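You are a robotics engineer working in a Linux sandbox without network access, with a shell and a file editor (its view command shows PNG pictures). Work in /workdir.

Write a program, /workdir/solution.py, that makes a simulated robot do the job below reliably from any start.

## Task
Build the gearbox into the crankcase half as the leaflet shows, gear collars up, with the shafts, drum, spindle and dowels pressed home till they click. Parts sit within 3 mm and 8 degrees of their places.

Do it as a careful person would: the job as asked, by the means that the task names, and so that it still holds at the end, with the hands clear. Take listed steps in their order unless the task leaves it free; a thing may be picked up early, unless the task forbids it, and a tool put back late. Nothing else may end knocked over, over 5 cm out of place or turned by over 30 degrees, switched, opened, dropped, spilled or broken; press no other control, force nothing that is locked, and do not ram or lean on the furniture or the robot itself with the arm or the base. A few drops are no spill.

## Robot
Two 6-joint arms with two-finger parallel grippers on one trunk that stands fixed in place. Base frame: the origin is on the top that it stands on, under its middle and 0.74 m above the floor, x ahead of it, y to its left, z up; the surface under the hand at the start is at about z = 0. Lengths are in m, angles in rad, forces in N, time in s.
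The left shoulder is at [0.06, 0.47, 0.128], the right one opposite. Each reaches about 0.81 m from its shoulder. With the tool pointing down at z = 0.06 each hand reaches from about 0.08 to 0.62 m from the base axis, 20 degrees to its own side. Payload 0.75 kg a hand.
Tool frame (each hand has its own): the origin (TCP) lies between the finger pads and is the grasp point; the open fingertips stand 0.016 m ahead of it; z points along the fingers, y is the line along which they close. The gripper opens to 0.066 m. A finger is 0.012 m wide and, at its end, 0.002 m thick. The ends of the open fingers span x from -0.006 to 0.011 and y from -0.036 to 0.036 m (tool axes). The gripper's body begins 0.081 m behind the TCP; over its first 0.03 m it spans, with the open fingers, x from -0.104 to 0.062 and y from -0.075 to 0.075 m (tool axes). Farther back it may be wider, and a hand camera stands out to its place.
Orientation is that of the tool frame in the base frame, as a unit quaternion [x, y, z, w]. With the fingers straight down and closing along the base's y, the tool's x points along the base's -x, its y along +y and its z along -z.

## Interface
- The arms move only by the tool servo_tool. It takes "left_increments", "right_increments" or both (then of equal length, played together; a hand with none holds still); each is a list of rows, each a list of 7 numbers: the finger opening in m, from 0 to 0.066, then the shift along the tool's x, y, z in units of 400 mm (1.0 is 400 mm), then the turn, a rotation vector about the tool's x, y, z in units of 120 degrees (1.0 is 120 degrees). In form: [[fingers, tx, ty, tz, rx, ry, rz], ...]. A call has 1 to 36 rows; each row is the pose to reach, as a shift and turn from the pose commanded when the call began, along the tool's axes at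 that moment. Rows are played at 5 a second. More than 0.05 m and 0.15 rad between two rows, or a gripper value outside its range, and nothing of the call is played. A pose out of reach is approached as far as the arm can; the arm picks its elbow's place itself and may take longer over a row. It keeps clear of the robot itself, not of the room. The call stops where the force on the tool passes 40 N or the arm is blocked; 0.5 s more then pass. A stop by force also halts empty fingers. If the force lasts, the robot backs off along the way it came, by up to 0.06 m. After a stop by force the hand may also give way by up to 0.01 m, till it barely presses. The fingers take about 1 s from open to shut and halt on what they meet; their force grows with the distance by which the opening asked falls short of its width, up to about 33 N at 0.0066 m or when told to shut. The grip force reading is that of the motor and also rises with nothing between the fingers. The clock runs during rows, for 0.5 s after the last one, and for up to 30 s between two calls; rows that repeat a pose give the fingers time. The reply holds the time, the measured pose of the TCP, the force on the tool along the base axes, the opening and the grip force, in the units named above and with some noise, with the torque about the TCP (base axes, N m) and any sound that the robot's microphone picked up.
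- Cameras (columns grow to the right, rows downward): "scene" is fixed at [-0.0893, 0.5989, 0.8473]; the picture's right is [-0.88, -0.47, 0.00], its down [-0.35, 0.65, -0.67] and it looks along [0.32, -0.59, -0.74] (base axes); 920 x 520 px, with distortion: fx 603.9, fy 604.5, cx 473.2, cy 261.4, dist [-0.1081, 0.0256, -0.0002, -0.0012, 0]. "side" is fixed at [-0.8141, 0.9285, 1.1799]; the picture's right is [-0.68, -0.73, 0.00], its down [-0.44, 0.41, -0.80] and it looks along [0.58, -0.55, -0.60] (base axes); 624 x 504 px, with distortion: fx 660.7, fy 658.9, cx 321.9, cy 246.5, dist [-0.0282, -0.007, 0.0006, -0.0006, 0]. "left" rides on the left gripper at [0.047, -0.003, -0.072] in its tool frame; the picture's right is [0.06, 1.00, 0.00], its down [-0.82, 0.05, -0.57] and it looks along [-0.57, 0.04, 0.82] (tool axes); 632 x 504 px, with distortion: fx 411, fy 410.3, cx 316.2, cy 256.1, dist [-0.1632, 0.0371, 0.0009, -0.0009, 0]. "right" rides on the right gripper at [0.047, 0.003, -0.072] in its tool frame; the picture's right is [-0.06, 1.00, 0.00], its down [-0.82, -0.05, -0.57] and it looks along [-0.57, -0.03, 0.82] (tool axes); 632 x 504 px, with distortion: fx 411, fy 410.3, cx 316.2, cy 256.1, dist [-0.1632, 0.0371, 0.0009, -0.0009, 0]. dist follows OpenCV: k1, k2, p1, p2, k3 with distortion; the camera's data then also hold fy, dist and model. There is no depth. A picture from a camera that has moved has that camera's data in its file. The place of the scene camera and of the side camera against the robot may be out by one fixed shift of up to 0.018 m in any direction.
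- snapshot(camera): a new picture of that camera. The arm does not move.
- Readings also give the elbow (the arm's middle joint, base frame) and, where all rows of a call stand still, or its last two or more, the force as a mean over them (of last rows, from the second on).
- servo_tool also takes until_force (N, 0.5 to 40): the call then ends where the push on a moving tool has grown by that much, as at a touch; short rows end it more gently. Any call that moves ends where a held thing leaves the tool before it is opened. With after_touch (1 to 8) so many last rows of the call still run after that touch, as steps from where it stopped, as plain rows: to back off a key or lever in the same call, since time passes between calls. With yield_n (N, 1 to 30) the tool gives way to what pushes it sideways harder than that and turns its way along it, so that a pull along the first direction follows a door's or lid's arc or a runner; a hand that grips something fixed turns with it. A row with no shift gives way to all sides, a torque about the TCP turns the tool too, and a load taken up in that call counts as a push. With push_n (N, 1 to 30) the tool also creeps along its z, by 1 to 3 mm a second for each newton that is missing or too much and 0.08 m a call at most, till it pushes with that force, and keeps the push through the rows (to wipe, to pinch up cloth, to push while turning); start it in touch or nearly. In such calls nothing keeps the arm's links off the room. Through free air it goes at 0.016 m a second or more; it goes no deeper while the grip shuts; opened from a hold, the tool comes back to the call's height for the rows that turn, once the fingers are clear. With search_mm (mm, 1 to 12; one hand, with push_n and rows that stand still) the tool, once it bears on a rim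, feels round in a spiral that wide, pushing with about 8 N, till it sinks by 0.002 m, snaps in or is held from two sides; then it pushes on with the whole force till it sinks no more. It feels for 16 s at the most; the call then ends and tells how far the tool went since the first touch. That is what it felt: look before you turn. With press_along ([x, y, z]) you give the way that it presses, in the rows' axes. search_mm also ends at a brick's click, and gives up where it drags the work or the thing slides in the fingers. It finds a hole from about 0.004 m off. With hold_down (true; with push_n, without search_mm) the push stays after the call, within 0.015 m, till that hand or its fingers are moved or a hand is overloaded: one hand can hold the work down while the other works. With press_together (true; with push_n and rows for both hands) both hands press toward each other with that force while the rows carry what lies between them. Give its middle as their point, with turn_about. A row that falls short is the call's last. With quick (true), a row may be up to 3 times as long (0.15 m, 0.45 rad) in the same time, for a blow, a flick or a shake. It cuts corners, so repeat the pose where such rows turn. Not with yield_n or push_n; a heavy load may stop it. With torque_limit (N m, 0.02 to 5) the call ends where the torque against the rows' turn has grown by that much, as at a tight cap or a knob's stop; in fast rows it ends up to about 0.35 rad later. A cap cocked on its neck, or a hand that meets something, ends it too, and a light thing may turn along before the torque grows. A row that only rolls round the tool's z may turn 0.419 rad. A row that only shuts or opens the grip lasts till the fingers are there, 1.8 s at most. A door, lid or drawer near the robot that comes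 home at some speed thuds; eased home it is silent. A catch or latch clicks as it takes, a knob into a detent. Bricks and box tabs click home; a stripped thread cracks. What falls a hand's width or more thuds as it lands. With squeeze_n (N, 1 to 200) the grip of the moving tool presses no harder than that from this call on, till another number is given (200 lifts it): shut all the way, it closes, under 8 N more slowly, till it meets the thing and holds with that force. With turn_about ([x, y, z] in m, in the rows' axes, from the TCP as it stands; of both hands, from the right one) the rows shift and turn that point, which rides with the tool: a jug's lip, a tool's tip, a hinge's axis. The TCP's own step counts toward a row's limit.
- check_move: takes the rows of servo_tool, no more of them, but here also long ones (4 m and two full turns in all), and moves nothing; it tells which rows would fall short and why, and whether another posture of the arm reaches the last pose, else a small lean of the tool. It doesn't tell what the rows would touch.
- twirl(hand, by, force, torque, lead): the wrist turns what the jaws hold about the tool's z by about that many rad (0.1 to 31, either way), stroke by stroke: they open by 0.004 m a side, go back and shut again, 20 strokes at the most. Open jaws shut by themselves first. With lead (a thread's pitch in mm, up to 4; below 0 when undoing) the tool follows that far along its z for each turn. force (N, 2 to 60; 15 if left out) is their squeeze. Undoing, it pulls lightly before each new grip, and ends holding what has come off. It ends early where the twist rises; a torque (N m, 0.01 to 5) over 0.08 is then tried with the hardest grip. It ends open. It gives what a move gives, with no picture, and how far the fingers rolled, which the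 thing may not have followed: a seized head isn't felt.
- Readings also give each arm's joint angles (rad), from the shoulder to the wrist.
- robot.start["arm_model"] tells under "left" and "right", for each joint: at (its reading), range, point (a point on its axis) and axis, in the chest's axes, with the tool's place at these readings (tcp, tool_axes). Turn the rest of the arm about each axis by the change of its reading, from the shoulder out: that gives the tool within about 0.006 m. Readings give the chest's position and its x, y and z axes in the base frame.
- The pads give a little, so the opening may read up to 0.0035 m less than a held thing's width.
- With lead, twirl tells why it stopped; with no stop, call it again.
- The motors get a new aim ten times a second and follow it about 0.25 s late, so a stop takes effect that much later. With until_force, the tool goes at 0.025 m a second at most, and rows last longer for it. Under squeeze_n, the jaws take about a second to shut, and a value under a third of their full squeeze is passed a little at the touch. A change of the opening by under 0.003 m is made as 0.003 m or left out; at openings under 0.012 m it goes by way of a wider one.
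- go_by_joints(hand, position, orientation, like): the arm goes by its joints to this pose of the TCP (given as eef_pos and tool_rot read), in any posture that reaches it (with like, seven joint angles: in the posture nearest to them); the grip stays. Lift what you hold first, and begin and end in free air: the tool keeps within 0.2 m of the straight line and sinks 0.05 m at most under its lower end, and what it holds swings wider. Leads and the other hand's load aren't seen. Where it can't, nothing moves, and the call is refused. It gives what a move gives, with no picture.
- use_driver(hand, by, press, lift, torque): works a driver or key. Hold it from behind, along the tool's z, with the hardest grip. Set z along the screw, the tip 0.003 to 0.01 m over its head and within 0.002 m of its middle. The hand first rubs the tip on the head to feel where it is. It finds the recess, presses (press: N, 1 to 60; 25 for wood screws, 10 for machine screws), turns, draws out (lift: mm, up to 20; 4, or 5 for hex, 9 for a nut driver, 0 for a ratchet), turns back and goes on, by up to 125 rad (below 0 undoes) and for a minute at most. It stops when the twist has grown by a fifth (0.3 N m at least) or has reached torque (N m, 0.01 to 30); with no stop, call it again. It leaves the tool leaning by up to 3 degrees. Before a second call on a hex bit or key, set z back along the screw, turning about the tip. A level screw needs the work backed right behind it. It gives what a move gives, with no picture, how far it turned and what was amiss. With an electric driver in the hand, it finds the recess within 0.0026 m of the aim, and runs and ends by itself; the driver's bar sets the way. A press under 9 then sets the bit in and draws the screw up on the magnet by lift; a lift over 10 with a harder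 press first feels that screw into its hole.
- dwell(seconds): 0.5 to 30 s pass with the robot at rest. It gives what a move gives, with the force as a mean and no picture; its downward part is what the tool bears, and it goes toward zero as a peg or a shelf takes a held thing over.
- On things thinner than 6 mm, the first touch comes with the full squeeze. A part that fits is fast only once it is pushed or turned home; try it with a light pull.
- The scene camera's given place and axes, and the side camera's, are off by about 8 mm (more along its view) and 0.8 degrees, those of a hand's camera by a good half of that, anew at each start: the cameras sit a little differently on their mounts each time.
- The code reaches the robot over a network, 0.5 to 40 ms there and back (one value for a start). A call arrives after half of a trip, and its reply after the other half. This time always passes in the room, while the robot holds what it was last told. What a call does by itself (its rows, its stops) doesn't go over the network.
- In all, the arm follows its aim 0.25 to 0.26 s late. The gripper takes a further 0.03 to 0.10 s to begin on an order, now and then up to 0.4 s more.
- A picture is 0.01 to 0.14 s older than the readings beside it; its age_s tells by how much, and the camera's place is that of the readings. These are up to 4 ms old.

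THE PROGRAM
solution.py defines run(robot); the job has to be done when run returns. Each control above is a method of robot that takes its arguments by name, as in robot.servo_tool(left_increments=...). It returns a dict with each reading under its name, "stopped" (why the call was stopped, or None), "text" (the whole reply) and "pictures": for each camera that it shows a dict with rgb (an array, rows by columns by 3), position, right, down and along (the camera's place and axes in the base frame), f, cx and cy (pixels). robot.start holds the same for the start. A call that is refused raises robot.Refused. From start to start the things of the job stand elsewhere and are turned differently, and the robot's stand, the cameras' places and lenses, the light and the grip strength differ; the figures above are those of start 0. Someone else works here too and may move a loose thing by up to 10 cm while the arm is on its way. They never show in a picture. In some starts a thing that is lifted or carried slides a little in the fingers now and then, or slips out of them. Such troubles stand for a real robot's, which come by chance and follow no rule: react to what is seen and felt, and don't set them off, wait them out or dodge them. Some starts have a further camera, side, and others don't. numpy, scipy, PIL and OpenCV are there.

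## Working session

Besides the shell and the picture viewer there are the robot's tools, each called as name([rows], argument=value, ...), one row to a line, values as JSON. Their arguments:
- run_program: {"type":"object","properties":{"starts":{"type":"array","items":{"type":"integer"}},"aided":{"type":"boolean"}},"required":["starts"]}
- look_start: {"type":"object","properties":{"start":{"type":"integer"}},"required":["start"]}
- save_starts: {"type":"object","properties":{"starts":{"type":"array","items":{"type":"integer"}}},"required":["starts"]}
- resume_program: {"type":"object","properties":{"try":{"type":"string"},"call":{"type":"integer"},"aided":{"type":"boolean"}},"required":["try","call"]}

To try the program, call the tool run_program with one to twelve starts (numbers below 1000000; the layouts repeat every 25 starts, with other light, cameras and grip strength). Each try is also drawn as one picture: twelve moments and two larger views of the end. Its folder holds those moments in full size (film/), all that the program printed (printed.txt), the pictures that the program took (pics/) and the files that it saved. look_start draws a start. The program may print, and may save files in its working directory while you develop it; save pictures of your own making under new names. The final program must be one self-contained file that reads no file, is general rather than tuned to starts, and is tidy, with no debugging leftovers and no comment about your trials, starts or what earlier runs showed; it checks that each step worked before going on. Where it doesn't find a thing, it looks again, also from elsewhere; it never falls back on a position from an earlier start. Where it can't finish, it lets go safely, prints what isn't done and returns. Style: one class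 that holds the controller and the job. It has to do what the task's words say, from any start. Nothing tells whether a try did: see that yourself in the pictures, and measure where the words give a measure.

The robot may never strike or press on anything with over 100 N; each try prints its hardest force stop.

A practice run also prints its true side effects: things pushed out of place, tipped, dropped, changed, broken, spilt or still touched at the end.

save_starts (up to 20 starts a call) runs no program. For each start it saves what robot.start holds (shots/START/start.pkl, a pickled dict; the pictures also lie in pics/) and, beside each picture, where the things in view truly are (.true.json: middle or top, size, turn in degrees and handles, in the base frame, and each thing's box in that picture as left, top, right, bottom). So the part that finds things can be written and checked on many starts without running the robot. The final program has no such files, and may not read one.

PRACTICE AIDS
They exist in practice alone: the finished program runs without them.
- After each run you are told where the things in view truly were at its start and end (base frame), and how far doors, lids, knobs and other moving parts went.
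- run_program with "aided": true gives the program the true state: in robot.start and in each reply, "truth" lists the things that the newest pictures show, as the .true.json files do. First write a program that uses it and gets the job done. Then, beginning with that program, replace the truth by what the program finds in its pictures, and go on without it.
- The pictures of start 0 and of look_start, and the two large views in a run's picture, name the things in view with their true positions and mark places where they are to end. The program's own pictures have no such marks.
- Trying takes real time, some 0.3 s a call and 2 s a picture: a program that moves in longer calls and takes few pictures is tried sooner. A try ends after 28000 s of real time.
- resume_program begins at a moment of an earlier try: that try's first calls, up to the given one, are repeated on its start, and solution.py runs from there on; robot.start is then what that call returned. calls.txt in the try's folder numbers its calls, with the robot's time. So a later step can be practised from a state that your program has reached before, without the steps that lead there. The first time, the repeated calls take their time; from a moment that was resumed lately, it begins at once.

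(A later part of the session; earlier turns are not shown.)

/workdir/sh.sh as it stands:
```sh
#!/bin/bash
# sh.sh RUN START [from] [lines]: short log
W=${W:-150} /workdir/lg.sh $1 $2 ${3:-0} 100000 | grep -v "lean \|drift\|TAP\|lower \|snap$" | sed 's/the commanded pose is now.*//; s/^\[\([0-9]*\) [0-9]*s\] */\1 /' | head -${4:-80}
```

```bash
cd /workdir && sed -n 1420,1911p gearbox.py
```

```text
        under = np.array([self.ground[cells_of(points + 3 * way)] for way in (X, Y, -X, -Y)])
        propped = np.ptp(under) > 3 and (pose[2, 2] < 0.995 or shape.kind in ("gear", "fork"))
        return freedoms(pose, shift(*carry(pose, shape.middle)), (reach, reach, 3 * propped), (5 * propped, 5 * propped, 5))

    def examine(self, views, shape, pose):
        """Fits a resting part to the views, first by its silhouette and then by its edges, and scores the result."""
        for reach in (10, 4):
            centre = shift(*carry(pose, shape.middle) * [1, 1, 0])
            fit, pose = match_silhouette(views[0], shape, settled(shape, centre @ levelled(shape, pose), self.ground), reach)
        views = [view for view in views if match_silhouette(view, shape, pose, 8)[0] > 0.75 * fit] or views
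        pose, found = fit_part(views, shape, pose, self.resting_freedom(shape, pose, max(1.5, shape.height / 20)))
        score = found + np.mean([match_silhouette(view, shape, pose, 1)[0] for view in views])
        if shape.kind == "gear" and abs(pose[2, 2]) < 0.7:
            score -= 0.2
        elif shape.kind == "gear":
            score += 0.7 * teeth_fit(views, shape, pose) - 0.55 if shape.colour == STEEL else 0.3
        return Record(pose=drum_by_grooves(views, pose) if shape.kind == "drum" else pose, found=found, score=score,
                      plausible=(found > 0.25 or fit > 0.5) and not self.in_case(shape, pose))

    def identify(self, views, spot, names):
        """What may lie near a spot: for the likeliest of the parts named, a score and a pose."""
        views = best_views(views, spot, 36, 3)
        floor, guesses, readings = shift(*spot[:2], np.median(self.ground[cells_near(spot, 8)])), [], {}
        colours = tints_at(views[0], floor[:3, 3] + GRID[:16, :16] - GRID[8, 8])
        fallen = {part.name for part in self.parts if part.fallen and not part.built}
        for name in names:
            shape = MODELS[name]
            if np.mean(colours == shape.colour) > 0.08:
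                matches = sorted((match_silhouette(views[0], shape, floor @ pose, 45 if shape.kind == "shaft" else 20)
                                  for pose in resting_poses(shape, name in fallen)), key=lambda match: match[0])
                best_of_each_way = {pose[2, 2] > 0.7: pose for fit, pose in matches if fit > 0.25}
                guesses.append((matches[-1][0], best_of_each_way.values(), name))
        for _, poses, name in sorted(guesses, key=lambda guess: -guess[0])[:3]:
            shape = MODELS[name]
            fits = [self.examine(views, shape, way) for pose in poses for way in look_alikes(shape, pose, name in fallen)]
            fits = [fit for fit in fits if fit.plausible]
            if fits:
                best = max(fits, key=lambda fit: fit.found - 0.1 * (fit.pose[2, 2] < -0.7) if shape.kind == "gear" else fit.score)
                readings[name] = best.score, best.pose
        return readings

    def note(self, readings):
        """Keeps what may lie at a place, unless it is doubtful or something surer is noted there."""
        for name, centre in self.mistakes:
            if name in readings and np.linalg.norm(carry(readings[name][1], MODELS[name].middle) - centre) < 12:
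                readings[name] = readings[name][0] - 0.45, readings[name][1]
        readings = {name: reading for name, reading in readings.items() if reading[0] > self.least_score}
        if not readings:
            return None
        name, (score, pose) = max(readings.items(), key=lambda item: item[1][0])
        find = Record(readings=readings, score=score, centre=carry(pose, MODELS[name].middle),
                      reach=min(np.ptp(MODELS[name].skin, axis=0)[:2].max(), 30))
        rivals = [other for other in self.finds if np.linalg.norm(other.centre - find.centre) < (other.reach + find.reach) / 2.3]
        if all(other.score < score for other in rivals):
            self.finds = [other for other in self.finds if not any(other is rival for rival in rivals)] + [find]
        return find

    def remember(self, part, pose):
        """Notes where a part is known to be."""
        self.finds = [find for find in self.finds if find is not part.find]
        self.filled = self.filled & ~cells_near(carry(pose, part.model.middle), 20)
        part.find, part.built = self.note({part.name: (9.0, pose)}), False
        self.share_out()

    def share_out(self):
        """Gives each part that isn't built in the find that suits it best, or none.

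        A part that has been in the fingers can't be a thing that has lain on the bench all along.
        """
        parts = [part for part in self.parts if not part.built and part is not self.held]
        untouched = self.filled & ~widened(relief([*self.fixtures, *self.racks.values()]) > 0, 22)
        scores = np.array([[(find.readings.get(part.name, (0,))[0] + 0.001 * (find is part.find))
                            * (part.hand is None or not untouched[cells_of(find.centre)]) for find in self.finds]
                           + [0.01] * len(parts) for part in parts])
        for part, column in zip(parts, linear_sum_assignment(scores, maximize=True)[1] if parts else ()):
            part.find = self.finds[column] if column < len(self.finds) else None
            part.pose = part.find.readings[part.name][1] if part.find else None
        known = widened(relief([part for part in self.parts if part.pose is not None]) > 0, 22)
        strange = cv2.blur(np.float32(untouched & ~known), (8, 8))[::8, ::8] > 0.4
        self.clutter = [Record(pose=np.eye(4), solids=[disc(11, 0, 40, x, y) for x, y, _ in GRID[::8, ::8][strange]])] * bool(strange.any())

    def take_stock(self, views):
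        """Notes the parts that these views show in the racks or lying loose; gives the spots where something lies."""
        for index, rack in self.racks.items():
            for name, score, pose in self.slot_fits(views, RACKS[index], rack.pose):
                self.note({name: (score, pose)})
        shares, on_rack = chart(views, 3.5 + self.ground), widened(self.ground > PLATE_TOP + 4, 5)
        seen = shares[BENCH:].any(0)
        clear, bare = ~widened(~seen, 14), shares[BENCH] + shares[RED] * self.on_plate(GRID, 3) + shares[BROWN] * on_rack
        self.filled, self.unchecked = self.filled & (bare < 0.5), self.unchecked & ~clear
        self.finds = [find for find in self.finds if find.centre[2] > 20 or bare[cells_near(find.centre, 12)].mean() < 0.9]
        self.share_out()
        fixed = widened(relief([*self.fixtures[:1], Record(pose=self.case, solids=CASE[1:]), *self.fixtures[2:]]) > 0, 5)
        density = cv2.GaussianBlur(np.float32((1 - bare) * (seen & ~fixed)), (0, 0), 3)
        peaks = (density == cv2.dilate(density, np.ones((11, 11)))) & (density > 0.27) & clear & WORK_AREA
        loose = [part for part in self.parts if not part.built and (part.pose is None or part.pose[2, 2] < 0.7 or part.pose[2, 3] < 3)]
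        spots = []
        for spot in GRID[peaks][np.argsort(-density[peaks])]:
            names = {part.name for part in loose if part.fallen or not on_rack[cells_of(spot)]}
            if names and all(np.linalg.norm(spot - other) > 16 for other in spots):
                spots.append(spot)
                self.note(self.identify(views, spot, sorted(names)))
        self.share_out()
        return spots

    def survey(self, views):
        """Maps the bench from the views given and from a round of views from above."""
        self.fixtures.append(Record(pose=np.eye(4), solids=[block((100, 0), (700, 0), 900, 0, 115)]))
        self.fixtures.append(Record(pose=self.case @ shift(170, 0) @ turn(Y * 25 * DEG), solids=[block((0, 0), (250, 0), 500, 0, 320)]))
        views = views + [view for view in (self.look_at((x, y, 0)) for x, y in SURVEY) if view]
        del self.fixtures[1:]
        self.map_bench(views)

    def map_bench(self, views):
        shares = chart(views, 3.5 + PLATE_TOP * self.on_plate(GRID))
        self.find_surroundings(shares)
        self.find_racks(views)
        self.filled, self.unchecked = shares[BENCH:].any(0) & (shares[BENCH] < 0.35) & WORK_AREA, WORK_AREA
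        for spot in self.take_stock(views):
            if all(np.linalg.norm((find.centre - spot)[:2]) > 30 for find in self.finds):
                self.unchecked = self.unchecked | cells_near(spot, 25)

    def search(self, missing, near):
        """Looks over the unchecked places, those near a point first, and then anew over the whole bench."""
        views = []
        for distance, self.least_score in ((250, 0.85), (290, 0.78), (220, 0.7)):
            while missing():
                self.unchecked = self.unchecked & (relief(self.fixtures[:1] + self.fixtures[2:]) == 0)
                interest = cv2.GaussianBlur(np.float32(self.unchecked), (0, 0), 14)
                interest *= self.unchecked / (1 + (np.linalg.norm(GRID - near, axis=-1) / 200) ** 2)
                if interest.max() < 0.004:
                    break
                place = GRID[np.unravel_index(interest.argmax(), interest.shape)]
                self.unchecked = self.unchecked & ~cells_near(place, 35)
                view = self.look_at(place, distance)
                if view:
                    views = views[-3:] + [view]
                    self.find_racks(views)
                    self.take_stock([view])
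            if not missing():
                return True
            self.unchecked, self.mistakes = WORK_AREA, self.mistakes[-1:]
        return False

    # ------------------------------------------------------------ handling

    def forget(self, part, mistaken=False):
        """Gives up a part's place, so that it is looked for around there."""
        self.finds = [other.find for other in self.parts if other is not part and any(find is other.find for find in self.finds)]
        self.mistakes += [(part.name, carry(part.pose, part.model.middle))] * mistaken
        self.last_seen = carry(part.pose, part.model.middle) * [1, 1, 0]
        part.built = part.ends_known = False
        self.unchecked = self.unchecked | (cells_near(self.last_seen, 130) & WORK_AREA)
        self.share_out()

    def refit_resting(self, view, part, reach):
        """Measures anew where a part rests; gives how far off that was, or inf if it isn't there."""
        shape, before = part.model, part.pose
        freedom = np.r_[self.resting_freedom(shape, before, reach), freedoms(before, np.eye(4), (0, 0, 1.0), (0, 0, 0))]
        pose, found = fit_part([view], shape, before, freedom)
        if found < (0.25 if pose[2, 2] > -0.7 else 0.17):
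            return np.inf
        part.pose = pose
        part.find.readings = {part.name: (2.0, pose)}
        return np.linalg.norm(carry(pose, shape.middle) - carry(before, shape.middle))

    def refit_held(self, view, part):
        """Measures anew how a part sits in the fingers, and looks farther along the pads if it has slid."""
        pads, pivoted = view.tool @ shift(2, 0, 11), twist_of(inverse(part.grip) @ part.first_grip)[4]
        before = pads @ turn(Y * 0.7 * pivoted) @ inverse(pads) @ view.tool @ inverse(part.first_grip)
        roll = [np.r_[0, 0, 0, Z * 3.5 * DEG]] * (part.model.kind == "fork")
        pose, found = fit_part([view], part.model, before, np.array([*freedoms(before, pads, (1.2, 0.4, 1.2), (0.5, 3, 0.5)), *roll]))
        best = found
        slides = np.arange(-28, 17, 4) if part.model.height > 50 else (0, -4)
        for slide, pivot in product(slides, (0, -12, 12)) if found < 0.87 * part.clarity else ():
            start = pads @ turn(Y * pivot * DEG) @ inverse(pads) @ view.tool @ inverse(part.grip) @ shift(z=slide)
            other, share = fit_part([view], part.model, start, np.array([*freedoms(start, pads, (2.5, 0.6, 2.5), (0.5, 5, 0.5)), *roll]))
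            merit = share - 0.04 - 0.02 * np.sqrt(np.linalg.norm(carry(other @ inverse(before), pads[:3, 3]) - pads[:3, 3]))
            if merit > max(best, 0.2):
                best, pose, found, part.first_grip = merit, other, share, inverse(other) @ view.tool
        part.clarity = found
        if found > 0.22:
            part.grip = inverse(pose) @ view.tool
        return found > 0.22

    def drift(self, view, place):
        """How far a place in the case lies, by this picture, from where the calibration has it."""
        assembly = Record(body=[(*solid[:6], 24, solid[7]) for solid in CASE if solid[5] > 0 and 24 < solid[7] != 54], profiles=list(CASE_RINGS), bore=0)
        for part in self.parts:
            if part.built:
                x, y, z = carry(inverse(self.case), part.pose[:3, 3])
                assembly.body += [disc(radius, bottom + z, top + z, x, y) for *_, radius, bottom, top in part.solids if radius]
                assembly.profiles += [(line + (x, y), top + z, top + z) for line, bottom, top in part.model.profiles if bottom == top]
        hidden = finger_mask(view).astype(np.uint8)
        for points in self.held.model.corners if self.held else ():
            hull = project(view, carry(view.tool @ inverse(self.held.grip), points * [1.15, 1.15, 1]))
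            cv2.fillConvexPoly(hidden, cv2.convexHull(hull.astype(np.int32)), 1)
        view = Record(**{**vars(view), "edges": np.where(hidden, 0, edge_field(view)), "hidden": hidden > 0})
        chance = 2.2 / np.sqrt(len(visible_edges(view, assembly, self.case, 1.0)[0]) + 1)
        for reach, enough in ((1.5, 0.27), (4.0, 0.2)):
            pose, found = fit_part([view], assembly, self.case, freedoms(self.case, shift(*place), (reach, reach, 0.7 * reach), (0.25,) * 3))
            if found > enough + chance:
                return carry(pose @ inverse(self.case), place) - place
        return np.zeros(3)

    def pick(self, part, plan):
        """Takes a part and lifts it clear; tells whether it is in the fingers."""
        hand, pads, guided = plan.hand, Z * 10, self.in_case(part.model, part.pose)
        stance, lined_up = inverse(part.pose) @ plan.stance, inverse(part.pose) @ plan.pose
        self.make_way(hand)
        self.opening[hand] = plan.opening if guided else max(plan.opening, 50)
        self.mishaps.append((hand, plan.stance))
        if not self.travel(hand, shift(z=42) @ plan.stance):
            return False
        view = self.look(hand)
        if guided:
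            part.pose = shift(*self.drift(view, part.pose[:3, 3])) @ part.pose
        moved = self.refit_resting(view, part, 1.0 if guided else 3.5)
        if moved < np.inf or guided:
            self.opening[hand] = min(self.opening[hand], plan.opening + 14)
            self.glide(hand, shift(z=17) @ part.pose @ stance)
            moved = self.refit_resting(self.look(hand), part, 1.0 if guided else 1.5)
        self.set_fingers(hand, plan.opening)
        if (moved < 4 or guided) and self.close_in(hand, pads, carry(part.pose @ stance, pads) - Z * plan.sink, 0.7, 1.2):
            self.set_fingers(hand, 0)
        if not -4 < self.width(hand) - plan.width < 2:
            doubtful = moved == np.inf or not (guided or self.fell_short())
            self.set_fingers(hand, plan.opening)
            self.glide(hand, shift(z=40) @ self.tool(hand))
            if doubtful:
                self.forget(part, mistaken=True)
            return False
        self.mishaps.pop()
        self.filled = self.filled & ~widened(relief([part]) > 0, 22)
        part.pose = part.pose @ lined_up
        x, _, z = carry(inverse(part.pose @ plan.grip) @ self.tool(hand), pads) - pads
        part.grip = part.first_grip = plan.grip @ shift(x, 0, z)
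        part.hand, part.width, part.clarity = hand, self.width(hand), 0.7
        self.held, self.finds = part, [find for find in self.finds if find is not part.find]
        self.glide(hand, shift(z=25) @ self.tool(hand), 6)
        self.refit_held(self.look(hand), part)
        return True

    def let_go(self, part, pose):
        """Opens the fingers on a part that is to end at this pose, and draws them off it."""
        hand = part.hand
        self.set_fingers(hand, min(66, part.width + 8))
        part.pose, self.held = pose, None
        self.glide(hand, shift(z=22) @ self.tool(hand))

    def rise(self, hand, height):
        """Raises the fingertips to a height, if they are below it."""
        lowest = carry(self.tool(hand), hand_skin(self.width(hand)))[:, 2].min()
        if lowest < height - 2:
            self.glide(hand, within_reach(hand, shift(z=height - lowest) @ self.tool(hand)), 16)

    def lay_down(self, part, pose):
        """Sets the held part down where it rests at this pose."""
        hand, middle = part.hand, part.model.middle
        self.travel(hand, shift(z=25) @ pose @ part.grip)
        self.refit_held(self.look(hand), part)
        self.glide(hand, shift(z=14) @ pose @ part.grip, 5)
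        point, place = carry(inverse(part.grip), middle), carry(pose, middle)
        self.touch_down(hand, point, place + Z * max(0.0, RACK_TOP - pose[2, 3]) * (part.model.kind == "shaft"))
        self.lower(hand, point, place[2] - 0.5, 3)
        self.lean_on(hand, point, 0)
        self.let_go(part, pose)
        self.rise(hand, pose[2, 3] + part.model.height + 30)
        if 0.3 < pose[2, 2] < 0.9:
            self.forget(part)
        else:
            self.remember(part, pose)

    def feel_in(self, part, foot, mouth):
        """Leans on the held part, harder and harder, until it sinks into an opening; tells whether it did."""
        least, forces = ENTRY[part.model.kind]
        place = carry(self.tool(part.hand), foot)
        for force in forces + forces[-1:] * 3:
            before, place = place, self.lean_on(part.hand, foot, force)
            if np.hypot(*(place - mouth)[:2]) > 7 or self.reading["stopped"]:
                break
            if place[2] < mouth[2] - least:
                return True
            if force == forces[-1] and place[2] > before[2] - 0.4:
                break
        return False

    def ease_down(self, part, bottom):
        """Lowers a part that has entered to a height; gives how much too high it stays.

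        A fork whose prongs land on the collar is lifted, measured anew and lowered at another angle.
        """
        hand, force, fork = part.hand, ENTRY[part.model.kind][1][1], part.model.kind == "fork"
        for angle in (None, 0, 1.3, -1.3, 2.6, -2.6) if fork else (None,):
            if angle is not None:
                self.glide(hand, shift(z=5) @ self.tool(hand), 3)
                self.refit_held(self.look(hand), part)
                pose = self.case @ part.stage.seat @ turn(Z * angle * DEG)
                pose[:3, 3] = (self.tool(hand) @ inverse(part.grip))[:3, 3] + Z
                self.glide(hand, pose @ part.grip, 3)
            foot = inverse(part.grip)[:3, 3]
            height = self.lower(hand, foot, bottom, force)
            height = self.lean_on(hand, foot, force)[2] if fork else height
            self.lean_on(hand, foot, 0)
            if height < bottom + 1.8:
                break
        return max(0.0, height - bottom)

    def hover(self, part, pose):
        """Holds a part at a pose, as the camera confirms it; gives the last picture."""
        for _ in range(3):
            self.glide(part.hand, pose @ part.grip, 5)
            view = self.look(part.hand)
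            seen = self.refit_held(view, part)
            miss = twist_of(inverse(pose) @ view.tool @ inverse(part.grip))
            if seen and np.linalg.norm(miss[:3]) < 5 and np.linalg.norm(miss[3:]) < 2.5 * DEG:
                break
            pose = shift(z=3) @ pose
        return view

    def stands_in(self, part, mouth):
        """Presses a held shaft on into its bore; tells whether it clicked or else is seen to stand in there."""
        if part.drop < 5:
            self.bear_down(part.hand, inverse(part.grip)[:3, 3])
        if self.clicked or part.drop >= 5:
            return self.clicked
        self.refit_held(self.look(part.hand), part)
        pose = self.tool(part.hand) @ inverse(part.grip)
        return np.hypot(*(pose[:2, 3] - mouth[:2])) < 6 and pose[2, 3] < mouth[2] - 3 and pose[2, 2] > np.cos(8 * DEG)

    def insert(self, part, goal):
        """Brings the held part over its place and feels it in; gives the pose that it is to end in, or None."""
        hand, release, limit = part.hand, None, 0.0
        for _ in range(12):
            if release is None or self.release_cost(part, part, goal, release) > limit:
                cost, release = self.best_release(part, part, goal)
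                if cost > 90:
                    break
                mouth, misses, limit = shift(z=goal.entry - release[2, 3]) @ release, [], cost + 10
                if not self.travel(hand, shift(z=35) @ mouth @ part.grip):
                    break
                self.refit_held(self.look(hand), part)
            view = self.hover(part, shift(z=15) @ mouth)
            foot, place = inverse(part.grip)[:3, 3], mouth[:3, 3] + self.drift(view, mouth[:3, 3])
            aim = place + likeliest_offset(misses, unit(place - view.camera[:3, 3]))
            misses.append(self.touch_down(hand, foot, aim) - place)
            if self.feel_in(part, foot, place) or self.clicked:
                part.drop = self.ease_down(part, place[2] + release[2, 3] - goal.entry) + release[2, 3] - goal.pose[2, 3]
                if part.model.kind not in ("shaft", "drum") or self.stands_in(part, place):
                    return shift(z=goal.pose[2, 3] - release[2, 3]) @ release
            self.glide(hand, shift(z=place[2] + 22 - self.lean_on(hand, foot, 0)[2]) @ self.tool(hand), 6)
        return None

    def bear_down(self, hand, point):
        """Presses down with a point of the tool, harder and harder, until there is a click."""
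        start = carry(self.tool(hand), point)
        for force in () if self.clicked else (8, 13, 17, 21, 25, 28):
            travel = self.lean_on(hand, point, force) - start
            if (self.clicked or self.reading["stopped"] or self.reading[hand + "_wrist_force"][2] > 31
                    or np.hypot(travel[0], travel[1]) > 5 or travel[2] < -10):
                break
        self.lean_on(hand, point, 0)

    def press_home(self, part):
        """Presses on a part's top with the shut fingertips till it clicks; tells whether it was there at all."""
        top, tip = carry(part.pose, Z * (part.model.height + 2)), np.array([2.5, 0, 16])
        stances = [(hand, shift(*top) @ pointing_down(heading * DEG, lean * DEG) @ shift(*-tip))
                   for lean in (0, 8, -8, 15, -15, 25) for heading in range(0, 360, 15) for hand in SIDE]
        hand, stance = min(stances, key=lambda option: self.stance_cost(*option, (0,), 30, part) + 2 * (option[0] != part.hand))
        self.make_way(hand)
        self.opening[hand], touched, tolerance = 0, False, 0.0
        for _ in range(4):
            self.travel(hand, shift(z=20) @ stance)
            aim = top + self.drift(self.look(hand), top)
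            self.touch_down(hand, tip, aim)
            touched = touched or self.lean_on(hand, tip, 7)[2] > aim[2] - 5
            self.bear_down(hand, tip)
            bore = carry(self.tool(hand), tip) - aim
            self.rise(hand, top[2] + 30)
            if self.clicked or np.hypot(bore[0], bore[1]) < tolerance and abs(bore[2]) < 4:
                break
            tolerance += 1.5
        self.rise(hand, 145)
        return touched

    def find_on_post(self, view, part):
        """Where a picture shows a part, at its place or hung up above it; None if it doesn't."""
        seat, fits, fork = shift(*self.drift(view, part.pose[:3, 3])) @ part.pose, [], part.model.kind == "fork"
        for height in np.arange(0, max(part.drop + 5, 7 * fork), 3):
            pose = shift(z=height) @ seat
            fits.append(fit_part([view], part.model, pose, freedoms(pose, pose, (0.3, 0.3, 0.8), (0.5 + height / 3,) * 2 + (3,))))
            if fits[0][1] > 0.4 and not fork:
                break
        pose, found = max(fits[0], *((pose, found - 0.08) for pose, found in fits), key=lambda fit: fit[1])
        return part.pose @ inverse(seat) @ pose if found > 0.22 else None

    # ------------------------------------------------------------ the job

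    def put_back(self, part):
        """Sets the held part down where it came from or, if that was in the case, on a free place."""
        places = [part.pose]
        if self.in_case(part.model, part.pose):
            rest = levelled(part.model, part.pose)
            places = [shift(*place) @ turn(Z * angle * DEG) @ rest for place in self.free_places(part.pose)[:10]
                      for angle in range(0, 360, 30)]
        self.lay_down(part, min(places, key=lambda pose: self.stance_cost(part.hand, pose @ part.grip, (part.width + 8,), 40, part)))

    def secure(self, part, view, felt_in):
        """Makes sure that a part which has left the fingers at its place is home, or else notes where it is."""
        seat, pressed, seen = part.pose, part.model.kind in PRESSED, view and self.find_on_post(view, part)
        self.rise(part.hand, 145)
        if seen is None and not (felt_in and pressed):
            view = self.look_at(seat[:3, 3], 200, 35 * (part.model.kind == "fork"))
            seen = view and self.find_on_post(view, part)
        if seen is None and felt_in and (pressed or part.drop < 2.5):
            seen = seat
        if seen is not None and pressed:
            touched = self.clicked or self.press_home(part)
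            part.built = self.clicked
            seen = (end_for_end(part.model, seat) if part.model.kind == "dowel" else seat) if touched else None
        elif seen is not None:
            part.built = seen[2, 3] < seat[2, 3] + 2.5
        if not part.built and seen is None:
            self.forget(part)
        elif not part.built:
            part.ends_known = True
            self.remember(part, seen)

    def deliver(self, part, goal):
        """Brings the held part to its goal in the case."""
        hand, seat = part.hand, self.insert(part, goal)
        if seat is None:
            self.put_back(part)
            return
        self.let_go(part, seat)
        part.built = self.clicked and part.model.kind in PRESSED
        if not part.built:
            self.secure(part, None if part.model.kind == "fork" else self.look(hand), felt_in=True)
        self.rise(hand, 145)

    def recover(self):
        """Sees where a part that has slipped from the fingers is, or where to look for it."""
        part, self.held = self.held, None
        hand, tool, seat = part.hand, self.tool(part.hand), self.case @ part.stage.seat
        part.pose, part.fallen = tool @ inverse(part.grip), True
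        self.rise(hand, 145)
        if np.linalg.norm((part.pose - seat)[:2, 3]) < 20:
            part.pose, part.drop = seat, (part.stage.entry - seat[2, 3]) * (part.model.kind not in PRESSED)
            self.secure(part, None, felt_in=False)
        else:
            self.forget(part)

    def build_in(self, part):
        """Does one stage of the leaflet; tells whether it is done."""
        for _ in range(14):
            if part.built or not self.search(lambda: part.pose is None, self.last_seen):
                break
            plan, self.clicked = self.plan_stage(part), False
            try:
                if plan.cost == np.inf:
                    self.forget(part, mistaken=True)
                elif not self.pick(part, plan):
                    continue
                elif plan.goal.entry is None:
                    self.lay_down(part, plan.goal.pose)
                else:
                    self.deliver(part, plan.goal)
            except InterruptedError:
                self.recover()
        return part.built

    def run(self):
        try:
            self.survey(self.calibrate())
            self.search(lambda: any(part.pose is None for part in self.parts), self.case[:3, 3] * [1, 1, 0])
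            for part in self.parts:
                if not self.build_in(part):
                    break
        except (self.robot.Refused, LookupError, ValueError) as trouble:
            print("Stopped:", trouble)
            with suppress(InterruptedError):
                if self.held:
                    self.put_back(self.held)
            self.held = None
        for hand in SIDE:
            self.park(hand)
        missing = [part.name for part in self.parts if not part.built]
        print("Not built in: " + ", ".join(missing) if missing else "The gearbox is built.")


def run(robot):
    GearboxBuilder(robot).run()
```

```bash
cd /workdir && cat st.sh && ./st.sh 056 2 3 40; echo ------; ./st.sh 056 2 5 40
```

```text
#!/bin/bash
# st.sh RUN START STAGE [lines]: short log of a stage
a=$(grep "== checkpoint $3$" /workdir/runs/$1_start$2/log.txt | sed 's/^\[\([0-9]*\).*/\1/')
/workdir/sh.sh $1 $2 $a 100000 | awk -v s="STAGE $3 " '{print} index($0,s){exit}' | grep -v "fingers\|thud" | sed 's/array(//g; s/truth-fit/tf/; s/rot \[[^]]*\] //; s/missing.*//; s/  */ /g' | head -${4:-60}
145 look_down 374.0 -39.0 200 0 right 
145 TRUTH [([375., -40., 48.]), 0)]
145 seat moved [ 0.1 -0.1 1. ] tilt 0.0 found 0.64 tf [ 1.1 0. -0.6] tilt 0 yaw 29 drop 77.4 -> up 1.0
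145 STAGE 2 largest countershaft gear done
145 plan small mainshaft gear [ 270.8 -110.6 8. ] axis [0. 0. 1.] cost 8.9 right (-160, -30) risk 0 to [373.8 0.8 56.1] 12s
148 rest moved [ 0.9 0.1 -0.5] tilt 0.0 found 0.36 tf [ 1.2 -1.5 0.5] tilt 0 yaw 51 
150 rest moved [0. 0. 0.] tilt 0.0 found 0.01 tf [-91.8 -9.5 0.5] tilt 0 yaw 46 MISSING
153 FORGET small mainshaft gear
155 look_down 272.0 -110.0 250 right 
155 TRUTH [([ 180., -120., 8.]), 0)]
155 plan small mainshaft gear [ 177.6 -119.7 8. ] axis [0. 0. 1.] cost 5.6 left (-120, 30) risk 0 to [373.8 0.8 56.1] 10s
159 rest moved [1.2 0.2 1.6] tilt 0.0 found 0.58 tf [ 1.2 -0.5 -1.6] tilt 0 yaw 46 
161 rest moved [-0.5 0. 0.2] tilt 0.0 found 0.49 tf [ 1.7 -0.5 -1.7] tilt 0 yaw 46 
173 held moved [-0.4 -1.2 -0.2] tilt 0.9 found 0.49 tf [ 1.2 -0.2 -1.4] tilt 0 yaw 46 w 24.9
175 held moved [ 0.1 -0.3 -0.2] tilt 0.4 found 0.50 tf [-0.3 -0.6 0.8] tilt 1 yaw 95 w 24.9
175 FORCED DROP over target
177 SLIPPED small mainshaft gear width 0.0 at [371.2 7.4 173.7]
179 look_down 374.0 1.0 200 0 left 
179 TRUTH [([425., 14., 35.]), 180)]
179 seat moved [ 0.1 -0.3 -0.2] tilt 0.1 found 0.51 tf [ 51.1 13.8 -29.4] tilt 180 yaw -138 drop 61.4 -> up -0.
179 STAGE 3 small mainshaft gear done
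------
199 look_down 374.0 -39.0 200 0 right 
199 TRUTH [([375., -40., 64.]), 0)]
199 seat moved [-0.3 0.1 0.8] tilt 0.2 found 0.63 tf [ 2. -0.1 -0.7] tilt 0 yaw 163 drop 61.4 -> up 0.8
199 STAGE 4 large countershaft gear done
199 plan shift fork [118.4 297.9 8. ] axis [0. 0. 1.] cost 13.4 left (150, 40) risk 0 to [180. -20. 0.] 16s
204 rest moved [-1.4 -5.1 0.8] tilt 0.0 found 0.64 tf [ 0.3 1.8 -0.8] tilt 0 yaw -55 
206 rest moved [0.1 0.2 0.4] tilt 0.0 found 0.52 tf [-0.4 1.2 -1.1] tilt 0 yaw -55 
214 held moved [ 0.7 -1. 1. ] tilt 2.1 found 0.38 tf [-2.4 0.9 -2.5] tilt 0 yaw -55 w 14.7
215 <servo_tool> stopped in row 7 (left hand): the held thing left the tool; 
215 SLIPPED shift fork width 0.0 at [144.4 195.5 70.8]
216 FORGET shift fork
218 look_down 160.0 184.0 250 left 
218 TRUTH [([108., 262., 8.]), 0), ([521., 5., 8.]), 0)]
220 look_down 74.0 226.0 250 left 
220 TRUTH [([108., 262., 8.]), 0), ([521., 5., 8.]), 0)]
220 plan shift fork [109.9 262.4 8. ] axis [0. 0. 1.] cost 13.1 left (140, 30) risk 0 to [180. -20. 0.] 10s
223 rest moved [-2.4 -1.2 -0. ] tilt 0.0 found 0.66 tf [1. 1.1 0. ] tilt 0 yaw -57 
225 rest moved [ 0.5 -0.3 1.3] tilt 0.0 found 0.52 tf [ 0.3 1.4 -1.3] tilt 0 yaw -57 
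232 held moved [-0.7 0.3 0.3] tilt 0.5 found 0.48 tf [-0.2 1.4 -1.4] tilt 1 yaw -57 w 14.5
234 held moved [-0.1 0.1 -0. ] tilt 0.3 found 0.50 tf [ 0.3 0.8 -1. ] tilt 1 yaw 1 w 14.5
247 plan shift fork [200. -20. 8.] axis [0. 0. 1.] cost 10.0 right (-160, 10) risk 0 to [409.4 -19.4 66.1] 2s
252 rest moved [ 0.2 -1.8 -0.2] tilt 0.0 found 0.65 tf [1.8 0.5 0.2] tilt 0 yaw 2 
254 rest moved [-0.6 0.1 -0.3] tilt 0.0 found 0.60 tf [2.4 0.3 0.5] tilt 0 yaw 2 
262 held moved [-0.5 -0.4 0.1] tilt 1.1 found 0.52 tf [2.2 0.3 0.7] tilt 1 yaw 2 w 14.5
264 held moved [-0.1 -0.1 -0.1] tilt 0.5 found 0.52 tf [ 1.4 -1.9 1.2] tilt 0 yaw -149 w 14.5
264 FORCED DROP over target
266 SLIPPED shift fork width 0.0 at [408.1 -18.8 166.6]
268 look_down 409.0 -19.0 200 35 right 
268 TRUTH [([385., -33., 92.]), 48), ([521., 5., 8.]), 0)]
268 seat moved [-0. -0.1 -0.5] tilt 43.7 found 0.16 tf [ -6.9 -4.3 -12.5] tilt 48 yaw -151 drop 40.4 -> up 
268 STAGE 5 shift fork done
```

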